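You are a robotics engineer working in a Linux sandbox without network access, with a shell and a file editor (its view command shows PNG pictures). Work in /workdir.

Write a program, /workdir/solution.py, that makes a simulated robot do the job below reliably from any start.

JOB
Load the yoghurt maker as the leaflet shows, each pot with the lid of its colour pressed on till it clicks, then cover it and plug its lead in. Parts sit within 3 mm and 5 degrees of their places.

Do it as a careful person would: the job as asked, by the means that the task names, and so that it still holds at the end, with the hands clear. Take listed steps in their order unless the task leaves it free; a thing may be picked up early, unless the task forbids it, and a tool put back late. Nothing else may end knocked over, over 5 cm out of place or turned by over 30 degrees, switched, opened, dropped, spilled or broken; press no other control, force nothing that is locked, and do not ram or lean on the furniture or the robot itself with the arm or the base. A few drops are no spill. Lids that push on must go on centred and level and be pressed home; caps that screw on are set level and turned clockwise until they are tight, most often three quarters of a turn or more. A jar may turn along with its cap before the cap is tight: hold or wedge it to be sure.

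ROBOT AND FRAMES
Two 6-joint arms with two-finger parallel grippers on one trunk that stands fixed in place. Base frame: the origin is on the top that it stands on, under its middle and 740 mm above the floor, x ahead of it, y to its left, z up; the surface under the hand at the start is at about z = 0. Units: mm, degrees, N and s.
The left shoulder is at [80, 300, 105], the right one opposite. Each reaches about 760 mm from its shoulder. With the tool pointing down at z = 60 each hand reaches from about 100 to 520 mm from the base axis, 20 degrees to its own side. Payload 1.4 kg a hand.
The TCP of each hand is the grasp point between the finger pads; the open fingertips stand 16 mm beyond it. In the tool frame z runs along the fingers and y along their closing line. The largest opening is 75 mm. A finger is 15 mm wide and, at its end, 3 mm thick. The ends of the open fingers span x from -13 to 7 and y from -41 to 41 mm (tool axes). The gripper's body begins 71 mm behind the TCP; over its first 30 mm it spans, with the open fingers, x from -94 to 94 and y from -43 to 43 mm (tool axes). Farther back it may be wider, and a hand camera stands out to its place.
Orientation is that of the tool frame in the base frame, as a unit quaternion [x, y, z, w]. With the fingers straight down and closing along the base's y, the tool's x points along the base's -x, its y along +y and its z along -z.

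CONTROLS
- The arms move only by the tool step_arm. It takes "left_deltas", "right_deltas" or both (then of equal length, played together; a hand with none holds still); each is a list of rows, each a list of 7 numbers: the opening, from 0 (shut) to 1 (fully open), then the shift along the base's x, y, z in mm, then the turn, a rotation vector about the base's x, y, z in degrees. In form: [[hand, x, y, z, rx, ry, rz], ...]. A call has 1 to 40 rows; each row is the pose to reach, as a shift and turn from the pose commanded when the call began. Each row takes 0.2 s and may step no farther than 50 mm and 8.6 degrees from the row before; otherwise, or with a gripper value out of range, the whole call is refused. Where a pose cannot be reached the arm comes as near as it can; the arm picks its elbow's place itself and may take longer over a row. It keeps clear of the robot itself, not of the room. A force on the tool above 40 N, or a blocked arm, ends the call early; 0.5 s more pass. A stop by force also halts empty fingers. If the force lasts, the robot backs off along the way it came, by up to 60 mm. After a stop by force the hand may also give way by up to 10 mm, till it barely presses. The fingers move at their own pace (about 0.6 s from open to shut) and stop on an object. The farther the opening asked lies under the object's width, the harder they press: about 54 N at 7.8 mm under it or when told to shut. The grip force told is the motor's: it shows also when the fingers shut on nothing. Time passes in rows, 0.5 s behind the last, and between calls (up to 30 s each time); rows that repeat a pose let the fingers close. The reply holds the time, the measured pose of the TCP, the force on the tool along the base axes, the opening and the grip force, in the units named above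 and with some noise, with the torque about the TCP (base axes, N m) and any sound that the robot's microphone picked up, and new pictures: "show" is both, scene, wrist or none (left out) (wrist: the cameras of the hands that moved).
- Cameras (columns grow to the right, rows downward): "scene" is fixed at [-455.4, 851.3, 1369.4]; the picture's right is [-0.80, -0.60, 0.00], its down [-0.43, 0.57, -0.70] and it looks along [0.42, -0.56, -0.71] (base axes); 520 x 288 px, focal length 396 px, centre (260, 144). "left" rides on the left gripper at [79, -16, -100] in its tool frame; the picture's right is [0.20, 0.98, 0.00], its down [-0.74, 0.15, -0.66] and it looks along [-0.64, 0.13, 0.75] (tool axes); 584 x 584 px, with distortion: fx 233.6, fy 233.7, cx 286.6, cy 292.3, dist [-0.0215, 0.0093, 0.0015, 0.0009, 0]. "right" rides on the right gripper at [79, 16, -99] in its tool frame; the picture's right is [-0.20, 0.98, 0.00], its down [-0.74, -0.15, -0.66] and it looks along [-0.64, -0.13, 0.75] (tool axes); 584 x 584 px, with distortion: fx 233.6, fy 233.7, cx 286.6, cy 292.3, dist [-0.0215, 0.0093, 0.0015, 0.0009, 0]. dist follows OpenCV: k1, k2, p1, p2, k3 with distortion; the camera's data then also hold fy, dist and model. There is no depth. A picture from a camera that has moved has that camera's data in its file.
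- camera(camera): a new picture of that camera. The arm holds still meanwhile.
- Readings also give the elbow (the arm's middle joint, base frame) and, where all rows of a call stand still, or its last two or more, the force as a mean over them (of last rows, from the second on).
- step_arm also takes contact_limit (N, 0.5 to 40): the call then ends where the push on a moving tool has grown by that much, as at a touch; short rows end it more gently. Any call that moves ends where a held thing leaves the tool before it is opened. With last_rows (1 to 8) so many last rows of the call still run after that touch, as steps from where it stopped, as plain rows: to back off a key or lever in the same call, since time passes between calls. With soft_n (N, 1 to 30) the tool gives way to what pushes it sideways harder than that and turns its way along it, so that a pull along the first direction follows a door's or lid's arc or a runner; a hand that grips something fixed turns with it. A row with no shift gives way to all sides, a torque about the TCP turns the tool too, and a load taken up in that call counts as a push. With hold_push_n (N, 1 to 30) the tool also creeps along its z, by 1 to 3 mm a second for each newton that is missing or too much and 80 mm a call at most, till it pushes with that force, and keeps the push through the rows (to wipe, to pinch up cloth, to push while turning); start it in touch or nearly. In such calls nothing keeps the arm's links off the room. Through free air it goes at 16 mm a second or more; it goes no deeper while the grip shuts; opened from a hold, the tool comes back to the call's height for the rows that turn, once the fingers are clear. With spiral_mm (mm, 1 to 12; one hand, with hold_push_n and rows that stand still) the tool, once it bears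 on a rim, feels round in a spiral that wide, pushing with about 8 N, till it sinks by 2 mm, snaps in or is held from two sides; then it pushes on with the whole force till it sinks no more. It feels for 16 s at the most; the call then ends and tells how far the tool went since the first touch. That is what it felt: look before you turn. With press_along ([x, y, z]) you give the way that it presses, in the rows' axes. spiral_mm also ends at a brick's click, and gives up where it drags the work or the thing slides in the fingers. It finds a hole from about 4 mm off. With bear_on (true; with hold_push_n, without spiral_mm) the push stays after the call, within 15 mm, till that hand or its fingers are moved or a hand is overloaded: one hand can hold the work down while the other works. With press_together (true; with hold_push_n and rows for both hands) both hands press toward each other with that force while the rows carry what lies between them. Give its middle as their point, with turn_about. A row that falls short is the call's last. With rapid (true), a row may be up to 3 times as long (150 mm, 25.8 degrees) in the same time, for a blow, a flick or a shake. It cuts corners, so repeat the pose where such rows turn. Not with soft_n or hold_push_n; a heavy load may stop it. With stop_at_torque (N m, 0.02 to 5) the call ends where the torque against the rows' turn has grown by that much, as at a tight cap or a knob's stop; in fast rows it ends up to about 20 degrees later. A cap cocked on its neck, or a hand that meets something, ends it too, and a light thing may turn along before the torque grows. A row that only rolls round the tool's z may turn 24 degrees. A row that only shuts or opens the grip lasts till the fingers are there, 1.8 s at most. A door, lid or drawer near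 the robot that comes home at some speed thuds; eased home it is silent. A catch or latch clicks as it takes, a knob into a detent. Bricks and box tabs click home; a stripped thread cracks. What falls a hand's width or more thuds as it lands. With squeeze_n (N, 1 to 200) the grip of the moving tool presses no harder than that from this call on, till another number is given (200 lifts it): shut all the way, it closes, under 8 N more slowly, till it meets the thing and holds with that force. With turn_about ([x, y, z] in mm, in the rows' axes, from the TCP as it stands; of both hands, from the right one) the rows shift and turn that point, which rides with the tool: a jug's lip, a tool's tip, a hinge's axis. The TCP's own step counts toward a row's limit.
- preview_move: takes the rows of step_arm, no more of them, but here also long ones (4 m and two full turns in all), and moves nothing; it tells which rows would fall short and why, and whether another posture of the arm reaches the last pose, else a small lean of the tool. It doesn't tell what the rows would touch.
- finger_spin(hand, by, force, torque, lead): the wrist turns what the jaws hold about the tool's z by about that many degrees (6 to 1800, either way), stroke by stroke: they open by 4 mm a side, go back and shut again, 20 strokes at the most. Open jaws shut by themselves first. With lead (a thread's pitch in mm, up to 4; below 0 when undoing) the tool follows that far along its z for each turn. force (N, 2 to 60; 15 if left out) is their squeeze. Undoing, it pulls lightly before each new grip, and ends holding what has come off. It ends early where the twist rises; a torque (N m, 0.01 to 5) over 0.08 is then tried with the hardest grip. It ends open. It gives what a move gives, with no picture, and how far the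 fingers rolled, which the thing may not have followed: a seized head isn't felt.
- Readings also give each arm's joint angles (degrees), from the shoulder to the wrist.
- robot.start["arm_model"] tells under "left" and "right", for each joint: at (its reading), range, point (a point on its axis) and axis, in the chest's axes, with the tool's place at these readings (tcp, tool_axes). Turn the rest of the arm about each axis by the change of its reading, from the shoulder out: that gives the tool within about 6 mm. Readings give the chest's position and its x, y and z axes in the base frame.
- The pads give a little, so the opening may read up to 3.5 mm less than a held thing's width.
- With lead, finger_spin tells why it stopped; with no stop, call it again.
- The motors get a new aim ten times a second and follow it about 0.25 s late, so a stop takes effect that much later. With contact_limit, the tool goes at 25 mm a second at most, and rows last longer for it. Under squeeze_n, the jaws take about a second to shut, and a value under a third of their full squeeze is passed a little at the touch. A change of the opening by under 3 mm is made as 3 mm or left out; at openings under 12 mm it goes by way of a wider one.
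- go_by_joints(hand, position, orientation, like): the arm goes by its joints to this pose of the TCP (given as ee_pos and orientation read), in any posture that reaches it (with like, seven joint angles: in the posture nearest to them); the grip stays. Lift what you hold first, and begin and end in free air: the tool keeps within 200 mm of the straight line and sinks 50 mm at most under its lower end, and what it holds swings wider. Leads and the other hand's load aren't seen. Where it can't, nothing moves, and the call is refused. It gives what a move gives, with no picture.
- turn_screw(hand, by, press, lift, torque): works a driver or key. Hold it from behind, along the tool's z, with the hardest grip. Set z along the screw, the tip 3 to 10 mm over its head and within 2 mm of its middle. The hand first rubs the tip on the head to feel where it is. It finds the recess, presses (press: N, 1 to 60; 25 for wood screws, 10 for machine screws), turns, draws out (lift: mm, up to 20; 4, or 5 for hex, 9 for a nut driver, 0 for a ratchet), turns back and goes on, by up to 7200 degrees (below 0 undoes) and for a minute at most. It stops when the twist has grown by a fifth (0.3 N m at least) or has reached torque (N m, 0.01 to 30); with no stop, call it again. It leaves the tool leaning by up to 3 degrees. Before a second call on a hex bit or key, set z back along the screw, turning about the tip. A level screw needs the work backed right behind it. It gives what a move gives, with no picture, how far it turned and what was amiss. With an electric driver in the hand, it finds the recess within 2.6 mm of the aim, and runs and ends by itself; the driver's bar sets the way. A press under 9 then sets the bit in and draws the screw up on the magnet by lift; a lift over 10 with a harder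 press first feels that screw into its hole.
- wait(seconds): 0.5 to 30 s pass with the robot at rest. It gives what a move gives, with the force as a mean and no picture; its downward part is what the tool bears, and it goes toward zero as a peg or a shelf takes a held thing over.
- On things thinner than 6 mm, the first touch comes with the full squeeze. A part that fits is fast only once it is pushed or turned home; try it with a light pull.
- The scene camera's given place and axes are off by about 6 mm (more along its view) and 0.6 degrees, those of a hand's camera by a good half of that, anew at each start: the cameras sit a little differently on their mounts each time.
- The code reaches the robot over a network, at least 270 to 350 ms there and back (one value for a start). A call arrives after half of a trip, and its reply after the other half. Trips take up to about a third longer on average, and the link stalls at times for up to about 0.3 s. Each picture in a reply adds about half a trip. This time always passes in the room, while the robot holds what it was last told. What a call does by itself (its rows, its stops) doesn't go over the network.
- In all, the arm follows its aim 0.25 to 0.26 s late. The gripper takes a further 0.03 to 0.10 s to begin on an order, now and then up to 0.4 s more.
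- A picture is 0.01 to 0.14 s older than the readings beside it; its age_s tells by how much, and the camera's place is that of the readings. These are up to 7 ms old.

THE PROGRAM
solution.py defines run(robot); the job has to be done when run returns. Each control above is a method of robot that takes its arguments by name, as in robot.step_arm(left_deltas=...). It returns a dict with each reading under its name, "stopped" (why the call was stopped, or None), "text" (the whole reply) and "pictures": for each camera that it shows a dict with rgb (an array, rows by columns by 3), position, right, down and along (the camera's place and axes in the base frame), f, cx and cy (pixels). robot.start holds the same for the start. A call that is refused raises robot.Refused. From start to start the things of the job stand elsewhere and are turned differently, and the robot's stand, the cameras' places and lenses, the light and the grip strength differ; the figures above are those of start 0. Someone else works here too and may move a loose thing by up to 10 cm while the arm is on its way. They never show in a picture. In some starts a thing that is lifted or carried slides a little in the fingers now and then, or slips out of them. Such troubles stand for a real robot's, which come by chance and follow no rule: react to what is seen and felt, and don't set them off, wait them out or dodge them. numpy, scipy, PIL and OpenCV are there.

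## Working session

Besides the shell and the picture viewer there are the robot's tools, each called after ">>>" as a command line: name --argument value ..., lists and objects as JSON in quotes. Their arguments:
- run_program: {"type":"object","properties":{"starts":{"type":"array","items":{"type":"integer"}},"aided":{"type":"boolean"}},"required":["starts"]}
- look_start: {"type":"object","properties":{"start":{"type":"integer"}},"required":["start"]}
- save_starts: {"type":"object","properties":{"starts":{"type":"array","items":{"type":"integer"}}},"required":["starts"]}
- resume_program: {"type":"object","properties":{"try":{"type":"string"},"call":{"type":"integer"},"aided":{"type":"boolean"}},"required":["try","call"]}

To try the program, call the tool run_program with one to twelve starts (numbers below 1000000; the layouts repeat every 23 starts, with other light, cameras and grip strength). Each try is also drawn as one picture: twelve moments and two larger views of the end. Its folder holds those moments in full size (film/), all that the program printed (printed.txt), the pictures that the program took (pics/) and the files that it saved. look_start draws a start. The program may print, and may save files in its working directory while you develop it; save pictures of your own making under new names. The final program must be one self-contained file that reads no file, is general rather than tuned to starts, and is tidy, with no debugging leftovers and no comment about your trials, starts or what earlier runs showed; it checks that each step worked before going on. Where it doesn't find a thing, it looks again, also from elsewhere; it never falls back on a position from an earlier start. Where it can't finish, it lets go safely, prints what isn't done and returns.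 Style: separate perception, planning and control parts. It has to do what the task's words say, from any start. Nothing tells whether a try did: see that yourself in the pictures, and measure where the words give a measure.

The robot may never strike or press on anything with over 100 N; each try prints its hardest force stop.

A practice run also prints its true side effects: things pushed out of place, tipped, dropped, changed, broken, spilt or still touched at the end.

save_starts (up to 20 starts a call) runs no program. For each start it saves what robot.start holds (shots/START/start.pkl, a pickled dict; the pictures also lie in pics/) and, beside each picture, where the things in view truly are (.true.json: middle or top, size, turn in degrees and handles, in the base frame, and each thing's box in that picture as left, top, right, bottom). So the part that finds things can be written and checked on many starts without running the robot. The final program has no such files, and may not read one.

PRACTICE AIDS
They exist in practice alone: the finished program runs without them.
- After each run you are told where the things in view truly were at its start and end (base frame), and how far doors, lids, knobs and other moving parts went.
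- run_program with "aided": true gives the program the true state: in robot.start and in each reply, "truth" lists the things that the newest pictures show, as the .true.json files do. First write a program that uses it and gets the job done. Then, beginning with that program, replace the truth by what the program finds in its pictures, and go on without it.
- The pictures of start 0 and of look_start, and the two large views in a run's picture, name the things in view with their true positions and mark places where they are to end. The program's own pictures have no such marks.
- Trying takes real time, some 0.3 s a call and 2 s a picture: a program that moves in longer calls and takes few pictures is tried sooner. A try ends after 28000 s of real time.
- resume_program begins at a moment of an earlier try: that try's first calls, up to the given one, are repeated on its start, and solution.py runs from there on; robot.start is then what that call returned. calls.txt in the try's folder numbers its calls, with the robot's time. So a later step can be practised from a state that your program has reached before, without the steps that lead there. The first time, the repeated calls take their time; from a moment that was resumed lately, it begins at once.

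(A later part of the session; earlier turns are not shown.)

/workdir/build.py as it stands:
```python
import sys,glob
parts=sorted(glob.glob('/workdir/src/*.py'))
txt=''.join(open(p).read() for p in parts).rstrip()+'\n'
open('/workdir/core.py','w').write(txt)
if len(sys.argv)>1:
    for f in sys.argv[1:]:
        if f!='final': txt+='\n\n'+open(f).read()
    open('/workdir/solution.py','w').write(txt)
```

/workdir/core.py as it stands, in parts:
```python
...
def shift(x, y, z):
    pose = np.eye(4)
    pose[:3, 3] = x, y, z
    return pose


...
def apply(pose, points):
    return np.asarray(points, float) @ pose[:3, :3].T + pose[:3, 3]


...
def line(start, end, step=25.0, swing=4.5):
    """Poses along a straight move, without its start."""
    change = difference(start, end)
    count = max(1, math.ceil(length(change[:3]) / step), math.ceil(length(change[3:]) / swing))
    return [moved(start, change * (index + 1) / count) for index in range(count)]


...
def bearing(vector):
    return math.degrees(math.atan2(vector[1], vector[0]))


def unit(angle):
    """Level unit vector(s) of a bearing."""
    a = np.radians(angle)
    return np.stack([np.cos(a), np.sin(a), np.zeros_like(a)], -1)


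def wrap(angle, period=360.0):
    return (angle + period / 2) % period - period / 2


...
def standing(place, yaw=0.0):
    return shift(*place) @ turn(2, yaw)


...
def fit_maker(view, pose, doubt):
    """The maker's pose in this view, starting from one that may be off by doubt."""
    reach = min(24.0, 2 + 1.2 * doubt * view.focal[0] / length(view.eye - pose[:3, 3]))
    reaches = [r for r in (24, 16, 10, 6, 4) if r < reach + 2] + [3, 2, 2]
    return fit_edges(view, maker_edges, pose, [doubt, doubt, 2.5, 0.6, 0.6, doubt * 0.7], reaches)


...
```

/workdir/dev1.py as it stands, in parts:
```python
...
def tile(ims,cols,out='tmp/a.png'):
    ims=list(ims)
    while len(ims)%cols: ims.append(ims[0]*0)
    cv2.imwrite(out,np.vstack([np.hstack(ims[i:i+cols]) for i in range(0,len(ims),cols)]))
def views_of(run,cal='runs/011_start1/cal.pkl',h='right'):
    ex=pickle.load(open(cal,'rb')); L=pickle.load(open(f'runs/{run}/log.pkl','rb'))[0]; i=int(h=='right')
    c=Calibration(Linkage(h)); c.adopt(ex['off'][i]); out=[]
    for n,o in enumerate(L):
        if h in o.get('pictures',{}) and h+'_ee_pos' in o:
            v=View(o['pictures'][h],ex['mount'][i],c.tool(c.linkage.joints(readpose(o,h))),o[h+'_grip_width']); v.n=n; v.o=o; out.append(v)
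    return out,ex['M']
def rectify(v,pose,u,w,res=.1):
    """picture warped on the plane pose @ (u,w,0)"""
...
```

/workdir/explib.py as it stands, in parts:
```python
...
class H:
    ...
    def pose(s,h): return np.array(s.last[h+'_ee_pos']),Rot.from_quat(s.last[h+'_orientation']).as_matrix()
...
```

```bash
cd /workdir; cat src/50_calibrate.py src/70_control.py exp/common.py dev1.py
```

```text
# =============================================================================
# Perception: where the arms truly are
# =============================================================================

class Calibration:
    """An arm's camera mount, the offsets of its six joints and the shift and tilt of its foot."""
    EXPECTED = np.array([0.7, 0.8, 0.8, 2.5, 2.0, 2.5, 7.0, 4.0, 3.0, 0.4, 0.8])

    def __init__(self, linkage):
        self.linkage, self.mount = linkage, None
        self.adopt(np.zeros(len(self.EXPECTED)))

    def adopt(self, offsets):
        self.offsets = offsets.copy()
        base = shift(*self.linkage.base)
        self.foot = base @ twist(np.r_[offsets[6:], 0]) @ inverse(base)
        self.unfoot = inverse(self.foot)

    def tool(self, joints):
        """The true tool pose at these joint readings."""
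        return self.foot @ self.linkage.forward(joints + self.offsets[:6])

    def joints(self, tool):
        """The joint readings at which the tool truly has this pose; None if too far."""
        joints = self.linkage.joints(self.unfoot @ tool)
        return None if joints is None else joints - self.offsets[:6]


def calibrate(shots, groups):
    """Set the joint offsets so that all sightings of each thing agree.

    shots maps each view to its arm's calibration and the joints as they were read.
    """
    arms = list(dict.fromkeys(arm for arm, _ in shots.values()))
    views = list(shots)
    every = [(index, one) for index, members in enumerate(groups) for one in members]
    if not every:
        return
    thing = np.array([index for index, _ in every])
    shot = np.array([views.index(one.view) for _, one in every])
    local = np.array([one.local for _, one in every])
    height = np.array([MIDDLE[one.kind] for _, one in every])
    distance = np.linalg.norm(local, axis=1)[:, None]
    doubt = np.array([[{"maker": 0.01, "lid": 0.02}.get(one.kind, 0.05)] for _, one in every])
    across, along = 1 + 0.006 * distance, 1 + doubt * distance * (1 + distance / 400)
    split = len(Calibration.EXPECTED) * len(arms)

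    def set_offsets(x):
        for arm, offsets in zip(arms, x[:split].reshape(len(arms), -1)):
            arm.adopt(offsets)
        for view, (arm, joints) in shots.items():
            view.tool = arm.tool(joints)

    def misses(x):
        set_offsets(x)
        cameras = np.array([view.camera for view in views])[shot]
        ray = np.einsum("nij,nj->ni", cameras[:, :3, :3], local / distance)
        miss = cameras[:, :3, 3] + ray * distance - np.c_[x[split:].reshape(-1, 2)[thing], height]
        deep = ray * (miss * ray).sum(1)[:, None]
        scaled = (miss - deep) / across + deep / along
        softened = scaled / (1 + (scaled ** 2).sum(1)[:, None] / 9) ** 0.35
        return np.r_[softened.ravel(), x[:split] / np.tile(Calibration.EXPECTED, len(arms))]

    start = np.concatenate([arm.offsets for arm in arms] + [members[0].place[:2] for members in groups])
    set_offsets(least_squares(misses, start, max_nfev=25, x_scale="jac").x)


# =============================================================================
# Control: moving soft arms precisely
# =============================================================================

def read_pose(reply, name):
    pose = shift(*reply[name + "_ee_pos"])
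    pose[:3, :3] = Rotation.from_quat(reply[name + "_orientation"]).as_matrix()
    return pose


def stated_mount(reply, name):
    picture = reply["pictures"][name]
    camera = shift(*picture["position"])
    camera[:3, :3] = Rotation.from_matrix(np.transpose([picture[axis] for axis in ("right", "down", "along")])).as_matrix()
    return inverse(read_pose(reply, name)) @ camera


class Arm:
    """One arm. It is told true poses, and corrects what its soft joints leave over."""
    ROW_SHIFT, ROW_TURN, CALL_ROWS = 46.0, 8.0, 40

    def __init__(self, robot, name):
        self.robot, self.name = robot, name
        self.linkage = Linkage(name)
        self.calibration = Calibration(self.linkage)
        self.calibration.mount = stated_mount(robot.start, name)
        self.grip = 1.0
        self.note(robot.start)
        self.aim = self.read

    def note(self, reply):
        self.reply, self.read = reply, read_pose(reply, self.name)
        self.joints = self.linkage.joints(self.read)
        if self.joints is None:
            self.joints = np.delete(reply[self.name + "_joint angles"], 2)
        self.opening = reply[self.name + "_grip_width"]
        self.force = np.array(reply[self.name + "_ft_force"])

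    @property
    def tool(self):
        return self.calibration.tool(self.joints)

    def view(self):
        """What the hand camera shows; the last call's picture if it has one."""
        if self.name not in self.reply.get("pictures", {}):
            self.send([self.aim], look=True)
        return View(self.reply["pictures"][self.name], self.calibration.mount, self.tool, self.opening)

    def as_read(self, pose):
        joints = self.calibration.joints(pose)
        if joints is None:
            raise Trouble(f"the {self.name} arm cannot reach that far")
        return self.linkage.forward(joints)

    def send(self, aims, look=False, **options):
        """Play aims as rows. Returns why the robot stopped early, or None."""
        poses = [self.aim]
        for aim in aims:
            poses += line(poses[-1], aim, self.ROW_SHIFT, self.ROW_TURN)
        for first in range(0, len(poses) - 1, self.CALL_ROWS):
            part = poses[first + 1:first + 1 + self.CALL_ROWS]
            rows = [[self.grip, *map(float, difference(poses[first], pose))] for pose in part]
            show = {"show": "wrist"} if look and part[-1] is poses[-1] else {}
            self.note(self.robot.step_arm(**{self.name + "_deltas": rows}, **show, **options))
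            self.aim = part[-1]
            if self.reply["stopped"] or "out of reach" in self.reply["text"]:
                self.aim = self.read
                return self.reply["stopped"] or "out of reach"
        return None

    def follow(self, path, **options):
        """Move through true poses, leaving the joints' lag as it comes."""
        aims = [self.as_read(pose) for pose in path]
        return self.send(aims + aims[-1:], **options)

    def nudge(self, pose, step=12.0, **options):
        """Move straight to a true pose nearby, keeping up the lead that the aim has now."""
        change = difference(self.read, self.as_read(pose))
        if length(change[3:]) < 0.9:
            change[3:] = 0
        aim = moved(self.aim, change)
        return self.send(line(self.aim, aim, step) + [aim], **options)

    def settle(self, pose, within=0.7, tries=5):
        """Nudge the tool until the readings put it straight over or under the pose."""
        for _ in range(tries):
            miss = difference(self.tool, pose)
            if length(miss[:2]) < within and abs(miss[2]) < 2 and length(miss[3:]) < 1.3:
                break
            if self.nudge(pose):
                raise Trouble(f"the {self.name} hand met something")

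    def set_opening(self, opening, **options):
        self.grip = float(np.clip(opening / FULL_OPENING, 0, 1))
        self.send([self.aim] * 4, **options)

import pickle
np.set_printoptions(precision=1,suppress=True,linewidth=200)
class Rec:
    """wraps the robot, logs replies"""
    def __init__(s,r): s.r=r; s.start=r.start; s.Refused=r.Refused; s.log=[r.start]; s.truth={}; s.see(r.start)
    def see(s,o):
        s.now=o.get('truth') or getattr(s,'now',[])
    def __getattr__(s,n):
        def f(**k):
            o=getattr(s.r,n)(**k); o['call']=(n,k); s.log.append(o); s.see(o); return o
        return f
    def save(s,extra=None): pickle.dump((s.log,extra),open('log.pkl','wb'))
def jmove(a,pose,look=False):
    q0=a.joints+0; q1=a.calibration.joints(pose); n=int(abs(q1-q0).max()/5)+1
    return a.follow([a.calibration.tool(q0+(q1-q0)*i/n) for i in range(1,n+1)],look=look)
def cyl(a,az,r,z,t):
    az=-az*a.linkage.side; return hand_pose(a.linkage.base+r*unit(az)+z*UP,az,t)
def polar(a):
    d=a.tool[:3,3]-a.linkage.base; return -a.linkage.side*bearing(d),length(d[:2])
def notes(a): return [l for l in a.reply['text'].split('\n') if not l.startswith(('left','right','time_s','chest'))]
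def survey(arms):
    shots={}
    for a in arms:
        jmove(a,cyl(a,*polar(a),200,18)); S=[]
        for p in ((40,200,250,20),(-5,200,250,20),(-50,200,250,20),(-60,170,170,3),(0,190,170,3),(60,190,170,3)):
            jmove(a,cyl(a,*p),True); S.append((a.view(),a.joints))
        a.calibration.mount=measure_mount([v for v,q in S])
        for v,q in S: shots[View(v.picture,a.calibration.mount,v.tool,v.opening)]=(a.calibration,q)
    V=list(shots)
    S=[s for v in V for s in find_pots_and_lids(v,3) if s.colour!='white']
    for g in (6,3): calibrate(shots,[m for m in group(S,lambda s:20+g*s.error) if len(m)>1])
    M=find_maker(V); W=[w for w in maker_sightings(V,M) if w]
    for v in V: v.blockers=[(M,115,52)]
    S=[s for v in V for s in find_pots_and_lids(v,1)]
    calibrate(shots,W+[m for m in group(S,lambda s:15+2*s.error) if len(m)>1])
    for v in V: v.blockers=[]
    return V,find_maker(V),group(S,lambda s:10+2*s.error)
def tru(r,name,near):
    c=[t for t in r.now if name in t['name']]
    if not c: return None
    t=min(c,key=lambda t:length(np.array(t['centre'][:2])-near[:2])); return t['centre'],t['tilt'],t['yaw']
def radial(a,P,z,t,d=0): return hand_pose(np.r_[P[:2],z],bearing(P-a.linkage.base)+d,t)
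def st(a,tag=''): print(tag,a.tool[:3,3],'F',a.force,'w',a.opening,a.reply[a.name+'_grasp_force'],a.reply['stopped'],notes(a))
def over(a,pose,look=True):
    T=a.tool
    if T[2,3]<140: a.follow(line(T,raised(T,140-T[2,3])))
    jmove(a,raised(pose,max(0,140-pose[2,3]))); a.follow(line(a.tool,pose),look=look)
def descend(a,pose,hs=(12,5,0)):
    for h in hs: a.nudge(raised(pose,h))
    a.settle(pose)
def grab(r,a,kind,col,P,z,t=15,d=0,**k):
    th=Thing(kind,col,standing(P)); over(a,radial(a,P,z+65,t,d))
    f=fit_edges(a.view(),th.edges,th.pose,[8,8,3,0,0,0],(14,8,5,3,2)); P=f.pose[:3,3]; print('fit',P,round(f.share,2))
    descend(a,radial(a,P,z+P[2],t,d),(20,0)); a.set_opening(0,look=True,**k); st(a,'grip')
    held=inverse(a.tool)@f.pose; held[1,3]=0
    a.follow(line(a.tool,raised(a.tool,60)),look=True)
    return th,held
def upright(a,held,P,head):
    """tool pose that puts the held thing upright at P with the tool heading"""
    T=inverse(held); return standing(P,head-bearing(np.cross(T[:3,1],UP)))@T
def resume(robot,f):
    r=Rec(robot); ex=pickle.load(open(f,'rb')); arms=[]
    for i,n in enumerate(('left','right')):
        a=Arm.__new__(Arm); a.robot,a.name=r,n; a.linkage=Linkage(n); a.calibration=Calibration(a.linkage)
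        a.calibration.adopt(ex['off'][i]); a.calibration.mount=ex['mount'][i]; a.note(robot.start); a.aim=a.read; a.grip=a.opening/75 if robot.start[n+'_grasp_force']<5 else 0.; a.grip=min(a.grip,1.); arms.append(a)
    near=lambda kind,P:min([g for g in ex['G'] if g[0]==kind],key=lambda g:length(g[2][:2]-P))
    return r,arms[0],arms[1],ex,ex['M'],near
import os,pickle,glob,json,time,sys
os.system('python3 /workdir/build.py')
from core import *
np.set_printoptions(precision=2,suppress=True,linewidth=200)
def readpose(o,h):
    T=shift(*o[h+'_ee_pos']); T[:3,:3]=Rotation.from_quat(o[h+'_orientation']).as_matrix(); return T
def campose(p):
    T=shift(*p['position']); T[:3,:3]=Rotation.from_matrix(np.array([p['right'],p['down'],p['along']]).T).as_matrix(); return T
def rawview(o,h):
    T=readpose(o,h); p=o['pictures'][h]; return View(p,inverse(T)@campose(p),T,o[h+'_grip_width'])
def bgr(v): return np.clip(v.image,0,255).astype(np.uint8)[...,::-1].copy()
def dots(im,px,col,s=1,o=(0,0),r=1):
    for p in (np.asarray(px)-o+.5)*s-.5:
        if abs(p).max()<3000: cv2.circle(im,(int(p[0]*16),int(p[1]*16)),int(r*14),col,-1,cv2.LINE_AA,4)
def crop(v,P,half=60,size=400,sets=(),label=None,raw=False):
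    c=np.round(v.project(np.array(P))).astype(int); o=c-half
    src=v.picture['rgb'][...,::-1] if raw else bgr(v)
    im=np.pad(src,((600,600),(600,600),(0,0)))[o[1]+600:o[1]+600+2*half,o[0]+600:o[0]+600+2*half]
    im=cv2.resize(im,(size,size),interpolation=cv2.INTER_CUBIC)
    for pts,col in sets: dots(im,v.project(pts),col,size/2/half,o)
    im=im[::-1,::-1].copy()
    if label: cv2.putText(im,str(label),(3,14),0,.5,(0,0,255),1)
    return im
def outline(v,shape,pose):
    r=shape(apply(inverse(pose),v.eye)); P=apply(pose,r[:,:3]); return P[v.sees(P)] if len(P) else P
def tile(ims,cols,out='tmp/a.png'):
    ims=list(ims)
    while len(ims)%cols: ims.append(ims[0]*0)
    cv2.imwrite(out,np.vstack([np.hstack(ims[i:i+cols]) for i in range(0,len(ims),cols)]))
def views_of(run,cal='runs/011_start1/cal.pkl',h='right'):
    ex=pickle.load(open(cal,'rb')); L=pickle.load(open(f'runs/{run}/log.pkl','rb'))[0]; i=int(h=='right')
    c=Calibration(Linkage(h)); c.adopt(ex['off'][i]); out=[]
    for n,o in enumerate(L):
        if h in o.get('pictures',{}) and h+'_ee_pos' in o:
            v=View(o['pictures'][h],ex['mount'][i],c.tool(c.linkage.joints(readpose(o,h))),o[h+'_grip_width']); v.n=n; v.o=o; out.append(v)
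    return out,ex['M']
def rectify(v,pose,u,w,res=.1):
    """picture warped on the plane pose @ (u,w,0)"""
    U,W=np.meshgrid(np.arange(*u,res),np.arange(w[1],w[0],-res)); px=v.project(apply(pose,np.dstack([U,W,0*U])))
    im=np.clip(v.sample(v.image,px,cv2.INTER_CUBIC),0,255); im=((im/255)**.7*255).astype(np.uint8)[...,::-1].copy()
    for x in range(int(np.ceil(u[0]/5)*5),int(u[1]),5):
        X=int((x-u[0])/res); im[::6,X]=(0,0,255); cv2.putText(im,str(x),(X,10),0,.35,(0,255,255))
    for y in range(int(np.ceil(w[0]/5)*5)+5,int(w[1]),5):
        Y=int((w[1]-y)/res); im[Y,::6]=(0,0,255); cv2.putText(im,str(y),(0,Y),0,.35,(0,255,255))
    return im
```

View /workdir/start0/pics/000_scene.png

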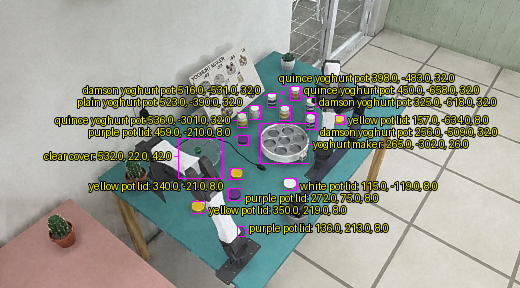

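```bash
cd /workdir; cat exp/e2.py exp/e5.py; cat mont.py tmp/lg.py tmp/v4.py; ls runs shots/1 shots/1/pics; python3 -c "
import json;d=json.load(open('shots/1/pics/000_scene.true.json'))
for t in (d if isinstance(d,list) else d.get('things',d)): print(t)" | cut -c1-330
```

```text
def run(robot):
    r=Rec(robot); a=Arm(r,'right'); k=a.linkage
    D=np.array([0.15,0.45,0.5,0.7,0.5,0.65])
    def go(aims): a.send(aims)
    def ramp(to,n): return [a.aim+(to-a.aim)*i/n for i in range(1,n+1)]
    def slow(goal,it,f=1.,v=.25):
        e=goal-a.joints; to=np.where(abs(e)>.08,goal+f*D*np.sign(e),a.aim)
        go(ramp(to,int(abs(to-a.aim).max()/v)+1)+[to])
    def dither(goal,it,amp=1.8,n=5,rep=2):
        if it==0: a.bias=np.zeros(6)
        else: a.bias+=.7*(goal-a.joints)
        c=goal+a.bias; A=ramp(c,2)
        for i in range(n): A+=[c+D*amp*(1-i/n)*(-1)**i]*rep
        go(A+[c])
    def plain(goal,it):
        if it==0: go(ramp(goal,2)+[goal])
        else:
            T=k.forward(a.aim); T[:3,3]+=(k.forward(goal)-k.forward(a.joints))[:3,3]; go([k.joints(T)]*2)
    def three(goal,it):
        if it==0: return slow(goal,it)
        # wrist stays, joints 1-3 fix the position
        q=a.joints; p=k.forward(q)[:3,3]; J=np.stack([(k.forward(q+e*.01)[:3,3]-p)/.01 for e in np.eye(6)[:3]],1)
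        e=np.r_[np.linalg.solve(J,k.forward(goal)[:3,3]-p),0,0,0]; lag=a.aim-q
        to=np.where(abs(e)>.04,q+e+np.sign(e)*np.maximum(.8*D,lag*np.sign(e)),a.aim)
        go(ramp(to,int(abs(to-a.aim).max()/.25)+1)+[to])
    S=dict(plain=plain,slow=slow,slow8=lambda g,i:slow(g,i,.8),dith=dither,dith1=lambda g,i:dither(g,i,2.5,8,1),dith3=lambda g,i:dither(g,i,1.4,4,2),three=three)
    jmove(a,cyl(a,*polar(a),200,18)); a.aim=a.joints.copy()
    C=read_pose(r.start,'right')
    def sync():
        C=read_pose(r.start,'right')
        for o in r.log[1:]:
            w=np.array(o['call'][1]['right_deltas'][-1][1:]); C2=twist(np.r_[0,0,0,w[3:]])@C; C2[:3,3]=C[:3,3]+w[:3]; C=C2
        a.aim=k.joints(C)
    for name,f in S.items():
        rng=np.random.default_rng(0); E=[];O=[]; t0=a.reply['time_s']
        for base in (cyl(a,0,250,140,15),cyl(a,0,400,140,15)):
            jmove(a,base); sync()
            for i in range(5):
                goal=shift(*rng.normal(0,4,3))@base; e=[]
                for it in range(3): f(k.joints(goal),it); e.append(difference(k.forward(a.joints),goal))
                E.append([length(x[:3]) for x in e]); O.append(length(e[-1][3:]))
        print(name,'mean',np.mean(E,0),'max',np.max(E,0),'rot',np.round([np.mean(O),np.max(O)],1),'t',round((a.reply['time_s']-t0)/30,1))
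    r.save()
def run(robot):
    r,L,R,ex,M,near=resume(robot,'/workdir/runs/011_start1/cal.pkl'); a=L
    try:
        # drag a lid with shut fingers
        s=near('lid',[314,162]); P=s[2]; a.set_opening(0); u=unit(bearing(P-a.linkage.base)); hd=bearing(u)
        jmove(a,cyl(a,0,250,170,15))
        g=hand_pose(P+[0,0,60],hd,55,90); g=shift(*(P-apply(g,[0,0,16]))[:2],0)@g
        jmove(a,raised(g,80)); a.follow(line(a.tool,g),look=True); print(tru(r,'lid',P)); st(a)
        for k in range(14):
            a.send([raised(a.aim,-15 if k<2 else -3)]*2); 
            if a.force[2]>9: break
        st(a,'touch'); A=a.aim
        a.send(line(A,shift(*(-50*u))@A,8),look=True); st(a,'drag'); print(tru(r,'lid',P))
        a.follow(line(a.tool,raised(a.tool,100)),look=True); print(tru(r,'lid',P))
        # cover
        a.set_opening(75); jmove(a,cyl(a,0,250,170,15)); K=np.array([544,38,0.])
        over(a,radial(a,K,150,35)); print(tru(r,'cover',K)); a.follow(line(a.tool,radial(a,K,110,35)),look=True)
        descend(a,radial(a,K,86,35),(10,0)); st(a); a.set_opening(0,look=True); st(a,'knob'); print(tru(r,'cover',K))
        a.follow(line(a.tool,raised(a.tool,40)),look=True); st(a,'lift'); print(tru(r,'cover',K))
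        A=a.tool; a.follow(line(A,shift(-40,30,0)@A)+line(shift(-40,30,0)@A,A),look=True); print(tru(r,'cover',K))
        a.follow(line(a.tool,raised(a.tool,-38),8)); st(a); a.set_opening(75); a.follow(line(a.tool,raised(a.tool,70))); jmove(a,cyl(a,60,200,170,10))
        # views of plug and socket
        a=R; jmove(a,cyl(a,-20,250,170,15))
        for P,z,hd,t in (((277,-120),90,40,10),((277,-120),60,0,10),((277,-120),70,90,0),((277,-120),70,120,0),((356,-150),110,0,15),((356,-140),60,-60,10),((340,-130),70,-75,0)):
            T=hand_pose(np.r_[P,z],hd,t); print(a.calibration.joints(T),end=' '); over(a,T); print(notes(a))
    finally: r.save(ex)
import sys,cv2,numpy as np
def mont(files,out,cols=3,scale=1,rot=True):
    ims=[]
    for f in files:
        im=cv2.imread(f)
        if rot and im.shape[0]==im.shape[1]: im=im[::-1,::-1].copy()
        im=cv2.resize(im,None,fx=scale,fy=scale,interpolation=cv2.INTER_CUBIC if scale>1 else cv2.INTER_AREA)
        cv2.putText(im,f.split('/')[-1],(5,20),0,0.6,(0,0,255),2); ims.append(im)
    H=max(i.shape[0] for i in ims); W=max(i.shape[1] for i in ims)
    ims=[np.pad(i,((0,H-i.shape[0]),(0,W-i.shape[1]),(0,0))) for i in ims]
    while len(ims)%cols: ims.append(ims[0]*0)
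    cv2.imwrite(out,np.vstack([np.hstack(ims[i:i+cols]) for i in range(0,len(ims),cols)]))
if __name__=='__main__': mont(sys.argv[3:],'tmp/a.png',int(sys.argv[1]),float(sys.argv[2]))
from dev1 import *
np.set_printoptions(precision=1)
L=pickle.load(open(f'runs/{sys.argv[1]}/log.pkl','rb'))[0]; a,b=int(sys.argv[2]),int(sys.argv[3])
for i,o in enumerate(L):
    if a<=i<=b and 'call' in o:
        n,k=o['call']
        for h in ('left','right'):
            if h+'_deltas' in k:
                r=np.array(k[h+'_deltas']); print(i,o.get('time_s'),h[0],len(r),r[-1],'->',np.array(o[h+'_ee_pos']),o[h+'_grip_width'],np.array(o[h+'_ft_force']),np.delete(o[h+'_joint angles'],2) if len(sys.argv)>4 else '',o['stopped'] or '',[l[:200] for l in o['text'].split('\n') if ':' not in l or not (l.startswith(('left_','right_','time','chest')) or 'joints allow' in l)],{x:y for x,y in k.items() if 'deltas' not in x} or '')
from dev1 import *
ims=[]
def survey(L,first=1):
    shots={}; cals={}
    for h in ('left','right'):
        O=[o for o in L if h in o['pictures']]; c=cals[h]=Calibration(Linkage(h)); c.mount=measure_mount([rawview(o,h) for o in O])
        for o in O[first:]:
            q=c.linkage.joints(readpose(o,h)); shots[View(o['pictures'][h],c.mount,c.tool(q),o[h+'_grip_width'])]=(c,q)
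    V=list(shots)
    S=[s for v in V for s in find_pots_and_lids(v,3) if s.colour!='white']
    for g in (6,3): calibrate(shots,[m for m in group(S,lambda s:15+g*s.error) if len(m)>1])
    print([c.offsets for c in cals.values()])
    M=find_maker(V); W=[w for w in maker_sightings(V,M) if w]
    for v in V: v.blockers=[(M,115,52)]
    S=[s for v in V for s in find_pots_and_lids(v,1)]
    calibrate(shots,W+[m for m in group(S,lambda s:10+2*s.error) if len(m)>1])
    for v in V: v.blockers=[]
    M=find_maker(V)
    return V,cals,M,group(S,lambda s:10+2*s.error),len(W[0])
if __name__=='__main__':
  for f in sorted(glob.glob('runs/007*'))[:4]+['runs/005_start1']:
    L=pickle.load(open(f+'/log.pkl','rb')); t0=time.time(); n=0
    T={(t['name'],tuple(t['centre']),t['yaw']) for o in L for t in o.get('truth',[])}
    V,cals,M,G,n=survey(L)
    print(f,[c.offsets for c in cals.values()],M[:3,3],bearing(M[:,0]),n,[t for t in T if 'maker' in t[0]],time.time()-t0)
    nm=dict(yellow='quince',purple='damson',white='plain')
    out=[]
    for g in G:
        s=g[0]; name=f'{nm[s.colour]} yoghurt pot' if s.kind=='pot' else f'{s.colour} pot lid'
        e=min([s.place[:2]-t[1][:2] for t in T if t[0]==name],key=length); out.append(f'{s.colour[0]}{s.kind[0]}{len(g)}:{e[0]:.0f},{e[1]:.0f}')
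    print(' '.join(out))
runs:
002_start1
004_start1
005_start1
006_start1
007_start0
007_start12
007_start21
007_start6
008_start1
009_start1
010_start1
011_start1
012_start1
013_start1

shots/1:
pics
start.pkl

shots/1/pics:
000_left.json
000_left.png
000_left.true.json
000_right.json
000_right.png
000_right.true.json
000_scene.json
000_scene.png
000_scene.true.json
{'name': 'yoghurt maker', 'centre': [352.0, -292.0, 26.0], 'size': [247.0, 237.0, 52.0], 'yaw': -90.0, 'tilt': 0, 'foot_top_z': [0.0, 52.0], 'box': [259, 94, 321, 144]}
{'name': 'plain yoghurt pot', 'centre': [429.0, -564.0, 32.0], 'size': [54.0, 54.0, 64.0], 'yaw': 51.0, 'tilt': 0, 'foot_top_z': [0.0, 64.0], 'box': [301, 67, 314, 84]}
{'name': 'damson yoghurt pot', 'centre': [263.0, -489.0, 32.0], 'size': [54.0, 54.0, 64.0], 'yaw': 25.0, 'tilt': 0, 'foot_top_z': [0.0, 64.0], 'box': [325, 92, 340, 110]}
{'name': 'quince yoghurt pot', 'centre': [430.0, -472.0, 32.0], 'size': [54.0, 54.0, 64.0], 'yaw': -16.0, 'tilt': 0, 'foot_top_z': [0.0, 64.0], 'box': [290, 77, 303, 95]}
{'name': 'damson yoghurt pot', 'centre': [538.0, -400.0, 32.0], 'size': [54.0, 54.0, 64.0], 'yaw': -42.0, 'tilt': 0, 'foot_top_z': [0.0, 64.0], 'box': [260, 76, 273, 94]}
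{'name': 'quince yoghurt pot', 'centre': [140.0, -585.0, 32.0], 'size': [54.0, 54.0, 64.0], 'yaw': 128.0, 'tilt': 0, 'foot_top_z': [0.0, 64.0], 'box': [362, 92, 371, 108]}
{'name': 'damson yoghurt pot', 'centre': [405.0, -678.0, 32.0], 'size': [54.0, 54.0, 64.0], 'yaw': -62.0, 'tilt': 0, 'foot_top_z': [0.0, 64.0], 'box': [318, 56, 332, 73]}
{'name': 'quince yoghurt pot', 'centre': [534.0, -484.0, 32.0], 'size': [54.0, 54.0, 64.0], 'yaw': 98.0, 'tilt': 0, 'foot_top_z': [0.0, 64.0], 'box': [272, 66, 285, 84]}
{'name': 'clear cover', 'centre': [544.0, 38.0, 42.0], 'size': [214.0, 214.0, 84.0], 'yaw': -92.0, 'tilt': 0, 'foot_top_z': [0.0, 84.0], 'box': [161, 124, 223, 180]}
{'name': 'white pot lid', 'centre': [363.0, 59.0, 8.0], 'size': [56.0, 56.0, 16.0], 'yaw': -93.0, 'tilt': 0, 'foot_top_z': [0.0, 16.0], 'box': [219, 176, 235, 192]}
{'name': 'purple pot lid', 'centre': [136.0, 169.0, 8.0], 'size': [56.0, 56.0, 16.0], 'yaw': -114.0, 'tilt': 0, 'foot_top_z': [0.0, 16.0], 'box': [251, 240, 270, 261]}
{'name': 'yellow pot lid', 'centre': [143.0, -206.0, 8.0], 'size': [56.0, 56.0, 16.0], 'yaw': 25.0, 'tilt': 0, 'foot_top_z': [0.0, 16.0], 'box': [314, 157, 330, 172]}
{'name': 'purple pot lid', 'centre': [150.0, -69.0, 8.0], 'size': [56.0, 56.0, 16.0], 'yaw': -96.0, 'tilt': 0, 'foot_top_z': [0.0, 16.0], 'box': [292, 183, 308, 199]}
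{'name': 'yellow pot lid', 'centre': [234.0, -595.0, 8.0], 'size': [56.0, 56.0, 16.0], 'yaw': 26.0, 'tilt': 0, 'foot_top_z': [0.0, 16.0], 'box': [342, 89, 356, 100]}
{'name': 'purple pot lid', 'centre': [293.0, -50.0, 8.0], 'size': [56.0, 56.0, 16.0], 'yaw': -109.0, 'tilt': 0, 'foot_top_z': [0.0, 16.0], 'box': [255, 165, 270, 180]}
{'name': 'yellow pot lid', 'centre': [314.0, 162.0, 8.0], 'size': [56.0, 56.0, 16.0], 'yaw': 149.0, 'tilt': 0, 'foot_top_z': [0.0, 16.0], 'box': [213, 205, 226, 221]}
```

```bash
cd /workdir; ls runs/013_start1/pics | grep png | tail -9; ./py mont.py 3 0.8 $(ls runs/013_start1/pics/*right.png | tail -6)
```

```text
095_left.png
096_left.png
105_right.png
108_right.png
112_right.png
116_right.png
120_right.png
123_right.png
127_right.png
```

View /workdir/tmp/a.png

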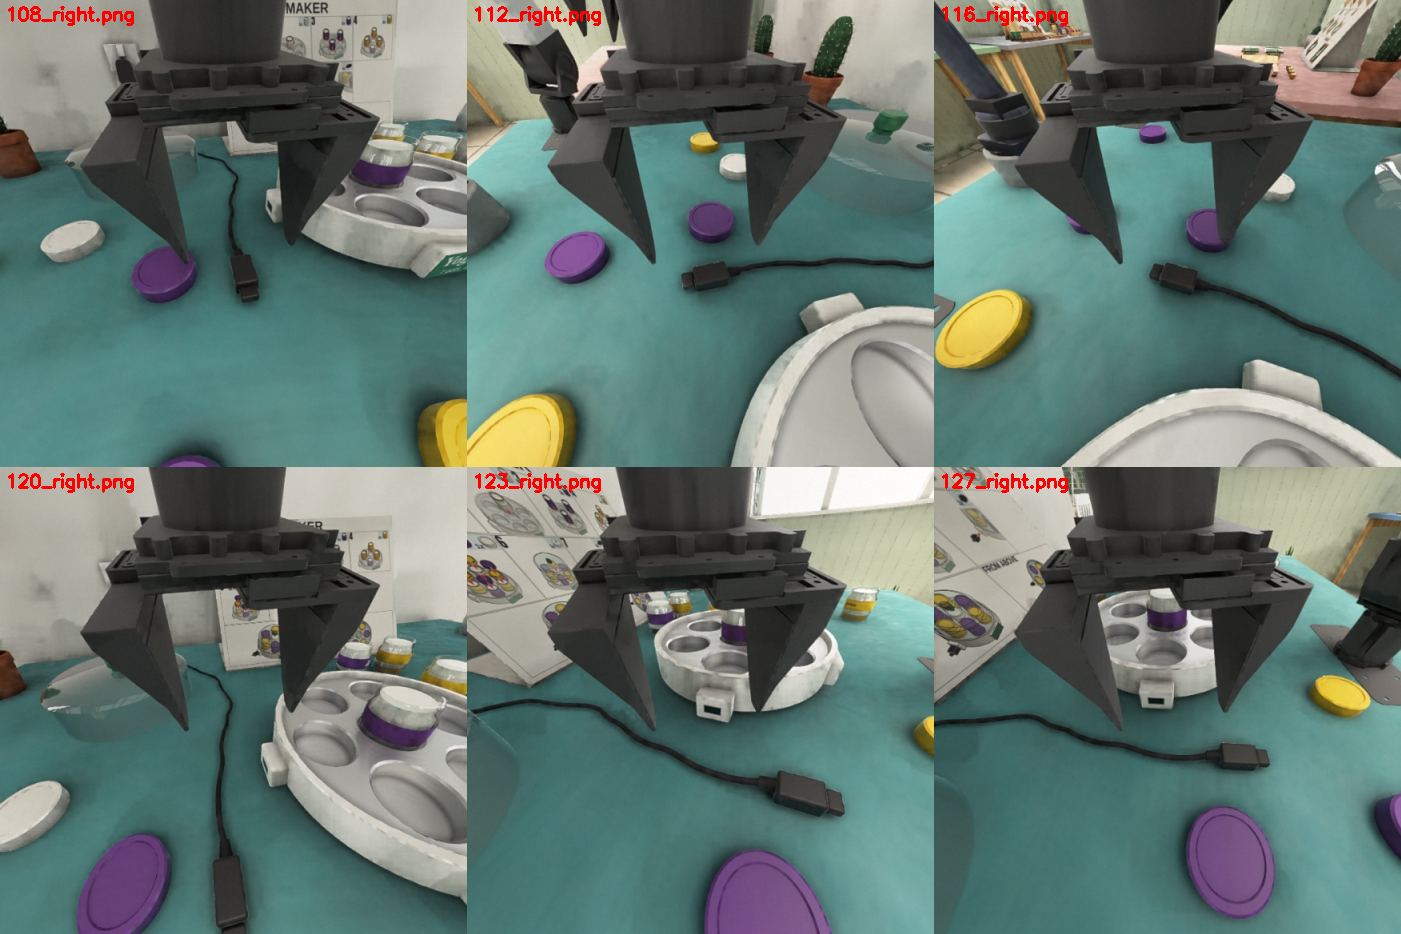

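```bash
cd /workdir; cat > tmp/p1.py <<'E'
from dev1 import *
V,M=views_of('013_start1'); V=V[-7:]
for v in V: print(v.n,v.eye,[ (t['name'],t['centre'],t['size'],t['yaw'],t.get('handles')) for t in v.o.get('truth',[]) if 'plug' in t['name'] or 'sock' in t['name'] or 'lead' in t['name']])
print(M[:3,3],bearing(M[:,0]))
ims=[]
for v in V[-2:]:
    f=fit_maker(v,M,4); print(f.pose[:3,3],bearing(f.pose[:,0]),f.share)
    for x in (132,):
        P=f.pose@shift(x,0,0)@np.array([[0,0,1,0],[1,0,0,0],[0,1,0,0],[0,0,0,1.]])
        ims.append(rectify(v,P,(-30,30),(-5,55),.1))
tile(ims,2)
E
./py tmp/p1.py
```

```text
Traceback (most recent call last):
  File "/workdir/tmp/p1.py", line 3, in <module>
    for v in V: print(v.n,v.eye,[ (t['name'],t['centre'],t['size'],t['yaw'],t.get('handles')) for t in v.o.get('truth',[]) if 'plug' in t['name'] or 'sock' in t['name'] or 'lead' in t['name']])
                                                         ~^^^^^^^^
KeyError: 'size'
```

View /workdir/tmp/a.png

```text
The path /workdir/tmp/a.png does not exist. Please provide a valid path.
```

```bash
cd /workdir; sed -i "s/^for v in V: print.*/print([t for t in V[-1].o['truth'] if 'pot' not in t['name']])/" tmp/p1.py; ./py tmp/p1.py
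```

```text
[{'name': 'yoghurt maker', 'centre': [353.0, -293.0, 26.0], 'size': [247.0, 237.0, 52.0], 'yaw': -90.0, 'tilt': 0, 'foot_top_z': [0.0, 52.0]}, {'name': 'clear cover', 'centre': [559.0, 19.0, 42.0], 'size': [214.0, 214.0, 84.0], 'yaw': -75.0, 'tilt': 0, 'foot_top_z': [0.0, 84.0]}, {'name': 'lead plug', 'centre': [277.0, -120.0, 8.0], 'size': [20.0, 16.0, 55.0], 'yaw': 90.0, 'tilt': 90, 'foot_top_z': [0.0, 16.0]}, {'name': 'black lead', 'centre': [619.0, -43.0, 14.0], 'corners': [[302.0, -120.0, 8.0], [827.0, 60.0, 95.0], [827.0, 60.0, 88.0], [302.0, -120.0, 8.0]], 'top_z': 132.0}]
[ 354.52 -305.62    0.  ] 89.59868183294218
[ 357.67 -303.88    1.42] 89.707488802079 0.7478260869565218
[ 356.58 -304.49    0.73] 89.01209253263137 0.8243243243243243
```

View /workdir/tmp/a.png

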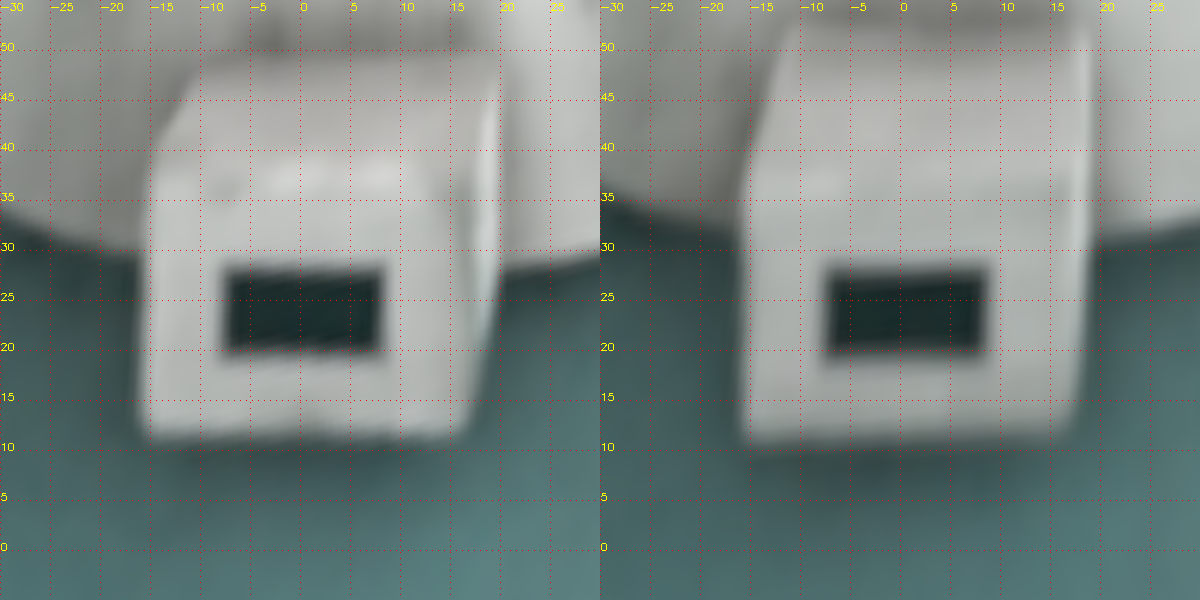

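```bash
cd /workdir; cat > tmp/p2.py <<'E'
from dev1 import *
V,M=views_of('013_start1'); V=V[-7:]
ims=[]
for v in (V[0],V[2],V[4],V[5]):
    print(v.eye)
    ims.append(rectify(v,shift(279,-123,16),(-40,45),(-25,25),.125))
tile(ims,2)
E
./py tmp/p2.py
```

```text
[ 189.15 -171.05  175.02]
[ 256.7  -202.    170.48]
[ 249.91 -134.54  186.33]
[319.54 -50.15 145.86]
```

View /workdir/tmp/a.png

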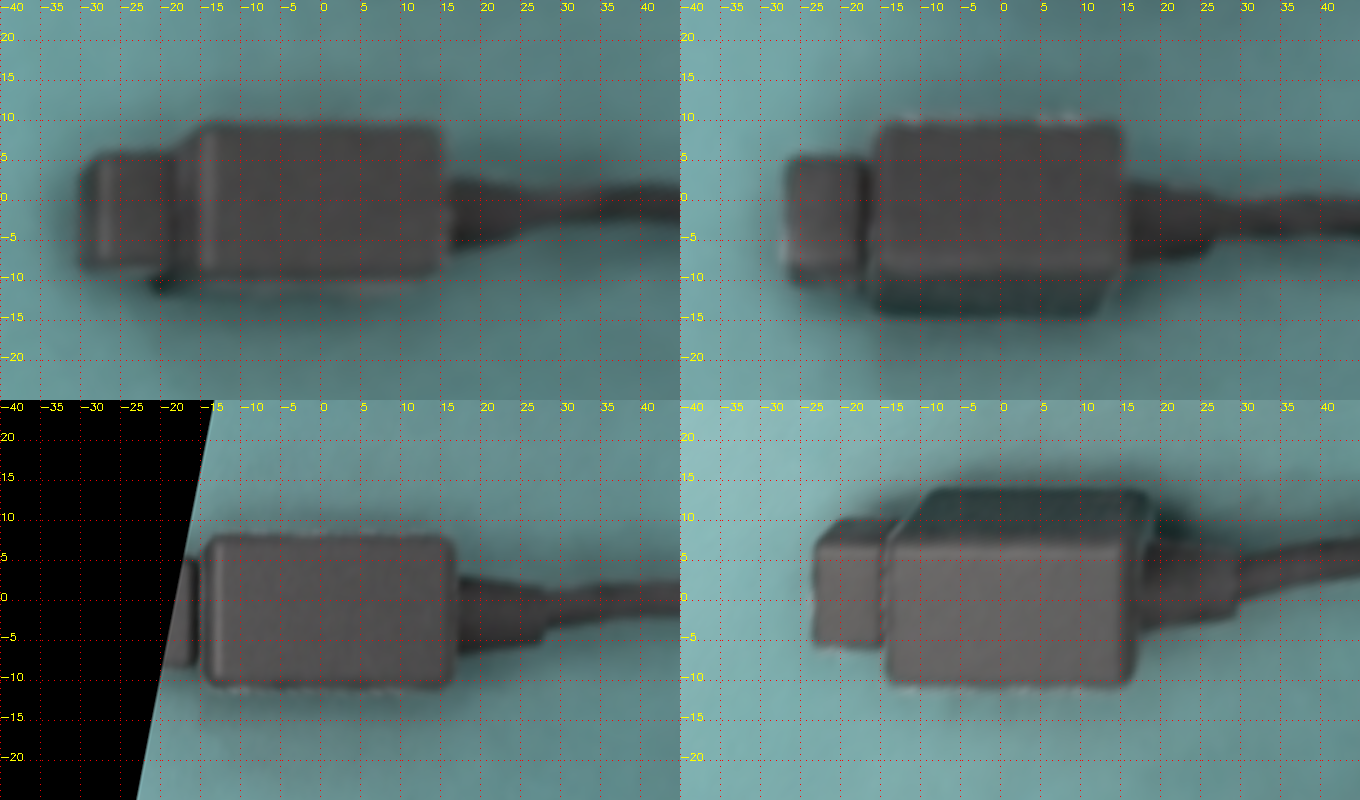

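```bash
cd /workdir; cat > tmp/lay.py <<'E'
from dev1 import *
def layout(s):
    T={}
    for k in (s,s+23):
        for f in glob.glob(f'shots/{k}/pics/*.true.json'):
            d=json.load(open(f))
            for t in (d if isinstance(d,list) else d.get('things',d)): T[(t['name'],tuple(np.round(np.array(t['centre'][:2])/30)))]=t
        if len(T)>=18: break
    return list(T.values())
if __name__=='__main__':
  for s in range(23):
    T=layout(s); g=lambda n:[t for t in T if n in t['name']]
    m=g('maker')[0]; c=apply(standing(m['centre'],m['yaw']),[-9.5,-4.2,0]); 
    print(s,'maker',np.round(c[:2]),'sock',wrap(m['yaw']+180),'cover',g('cover')[0]['centre'][:2],'plug',[(t['centre'][:2],t['yaw']) for t in g('plug')][:1],'lead',[t.get('corners',[0,0])[:2] for t in g('black lead')][:1])
E
./py tmp/lay.py
```

```text
0 maker [ 255. -305.] sock 172.0 cover [532.0, 22.0] plug [] lead []
1 maker [ 348. -282.] sock 90.0 cover [544.0, 38.0] plug [] lead []
2 maker [ 348. -282.] sock 90.0 cover [544.0, 50.0] plug [] lead []
3 maker [ 348. -282.] sock 90.0 cover [514.0, 60.0] plug [] lead []
4 maker [ 348. -282.] sock 90.0 cover [556.0, 63.0] plug [] lead []
5 maker [ 348. -282.] sock 90.0 cover [533.0, 70.0] plug [([277.0, -120.0], 90.0)] lead []
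6 maker [ 242. -354.] sock -176.0 cover [513.0, 72.0] plug [] lead []
7 maker [400. 190.] sock 45.0 cover [752.0, 298.0] plug [([464.0, 356.0], 45.0)] lead []
8 maker [ 420. -290.] sock 4.0 cover [511.0, 25.0] plug [] lead [[[302.0, -120.0, 8.0], [827.0, 60.0, 95.0]]]
9 maker [400. 120.] sock 45.0 cover [769.0, 231.0] plug [] lead []
10 maker [ 348. -282.] sock 90.0 cover [521.0, 30.0] plug [([277.0, -120.0], 90.0)] lead []
11 maker [ 348. -282.] sock 90.0 cover [543.0, 47.0] plug [] lead []
12 maker [379. 242.] sock -91.0 cover [491.0, 586.0] plug [] lead []
13 maker [400. 190.] sock 45.0 cover [784.0, 320.0] plug [] lead []
14 maker [400. 190.] sock 45.0 cover [756.0, 323.0] plug [] lead []
15 maker [ 348. -282.] sock 90.0 cover [521.0, 58.0] plug [] lead []
16 maker [ 348. -282.] sock 90.0 cover [529.0, 72.0] plug [([277.0, -120.0], 90.0)] lead []
17 maker [ 348. -282.] sock 90.0 cover [537.0, 31.0] plug [] lead []
18 maker [ 348. -232.] sock 90.0 cover [517.0, 82.0] plug [] lead []
19 maker [ 348. -282.] sock 90.0 cover [513.0, 34.0] plug [] lead []
20 maker [ 348. -232.] sock 90.0 cover [501.0, 59.0] plug [] lead []
21 maker [471. 190.] sock 45.0 cover [813.0, 287.0] plug [] lead []
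22 maker [400. 120.] sock 45.0 cover [773.0, 248.0] plug [([464.0, 285.0], 45.0)] lead []
```

```bash
cd /workdir; sed -i "s/standing(m\['centre'\],m\['yaw'\])/standing(m['centre'],m['yaw']+180)/" tmp/lay.py; cat > tmp/lay2.py <<'E'
from dev1 import *
from tmp.lay import layout
ims=[]
for s in (1,0,6,8,12,7,21,22):
    T=layout(s)
    for f in glob.glob(f'runs/007_start{s}/log.pkl'):
        for o in pickle.load(open(f,'rb')):
            T+= [t for t in o.get('truth',[]) if 'lead' in t['name']]
    im=np.full((380,640,3),255,np.uint8); P=lambda p:(int(320-p[1]*.4),int(360-p[0]*.4))
    for b in ((60,300),(60,-300),(0,0)): cv2.circle(im,P(b),20,(0,0,0),-1)
    for b in ((60,300),(60,-300)):
        for r in (465,620): cv2.circle(im,P(b),int(r*.4),(220,220,220),1)
    for t in T:
        n=t['name']; col=(0,190,220) if 'quince' in n or 'yellow' in n else (160,40,130) if 'damson' in n or 'purple' in n else (150,150,150)
        if 'maker' in n:
            M=standing(apply(standing(t['centre'],t['yaw']+180),[-9.5,-4.2,0]),t['yaw']+180); cv2.circle(im,P(M[:2,3]),46,col,2); cv2.line(im,P(apply(M,[110,0,0])),P(apply(M,[133,0,0])),(0,0,255),8); print(s,M[:2,3],end=' ')
        elif 'cover' in n: cv2.circle(im,P(t['centre']),43,(200,200,0),1)
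        elif 'lid' in n: cv2.circle(im,P(t['centre']),11,col,2)
        elif 'pot' in n: cv2.circle(im,P(t['centre']),11,col,-1)
        elif 'plug' in n:
            u=unit(t['yaw']+90); c=np.array(t['centre']); cv2.arrowedLine(im,P(c-27*u),P(c+27*u),(0,0,0),2,tipLength=.4); pl=(t['centre'],t['yaw'])
        elif 'corners' in t: cv2.line(im,P(t['corners'][0]),P(t['corners'][1]),(0,0,0),1); ld=t['corners'][:2]
    print(globals().pop('pl',None),globals().pop('ld',None))
    cv2.putText(im,str(s),(10,30),0,1,(0,0,255),2); ims.append(im)
tile(ims,2)
E
./py tmp/lay2.py
```

```text
1 [ 356.2 -301.5] None None
0 [ 274.99 -299.16] None None
6 [ 260.18 -344.15] ([277.0, -120.0, 8.0], 90.0) None
8 [ 401.82 -299.85] None [[302.0, -120.0, 8.0], [827.0, 60.0, 95.0]]
12 [370.97 261.57] ([227.0, 430.0, 8.0], 90.0) None
7 [392.25 170.31] ([464.0, 356.0, 8.0], 45.0) None
21 [463.25 170.31] ([535.0, 356.0, 8.0], 45.0) None
22 [392.25 100.31] ([464.0, 285.0, 8.0], 45.0) None
```

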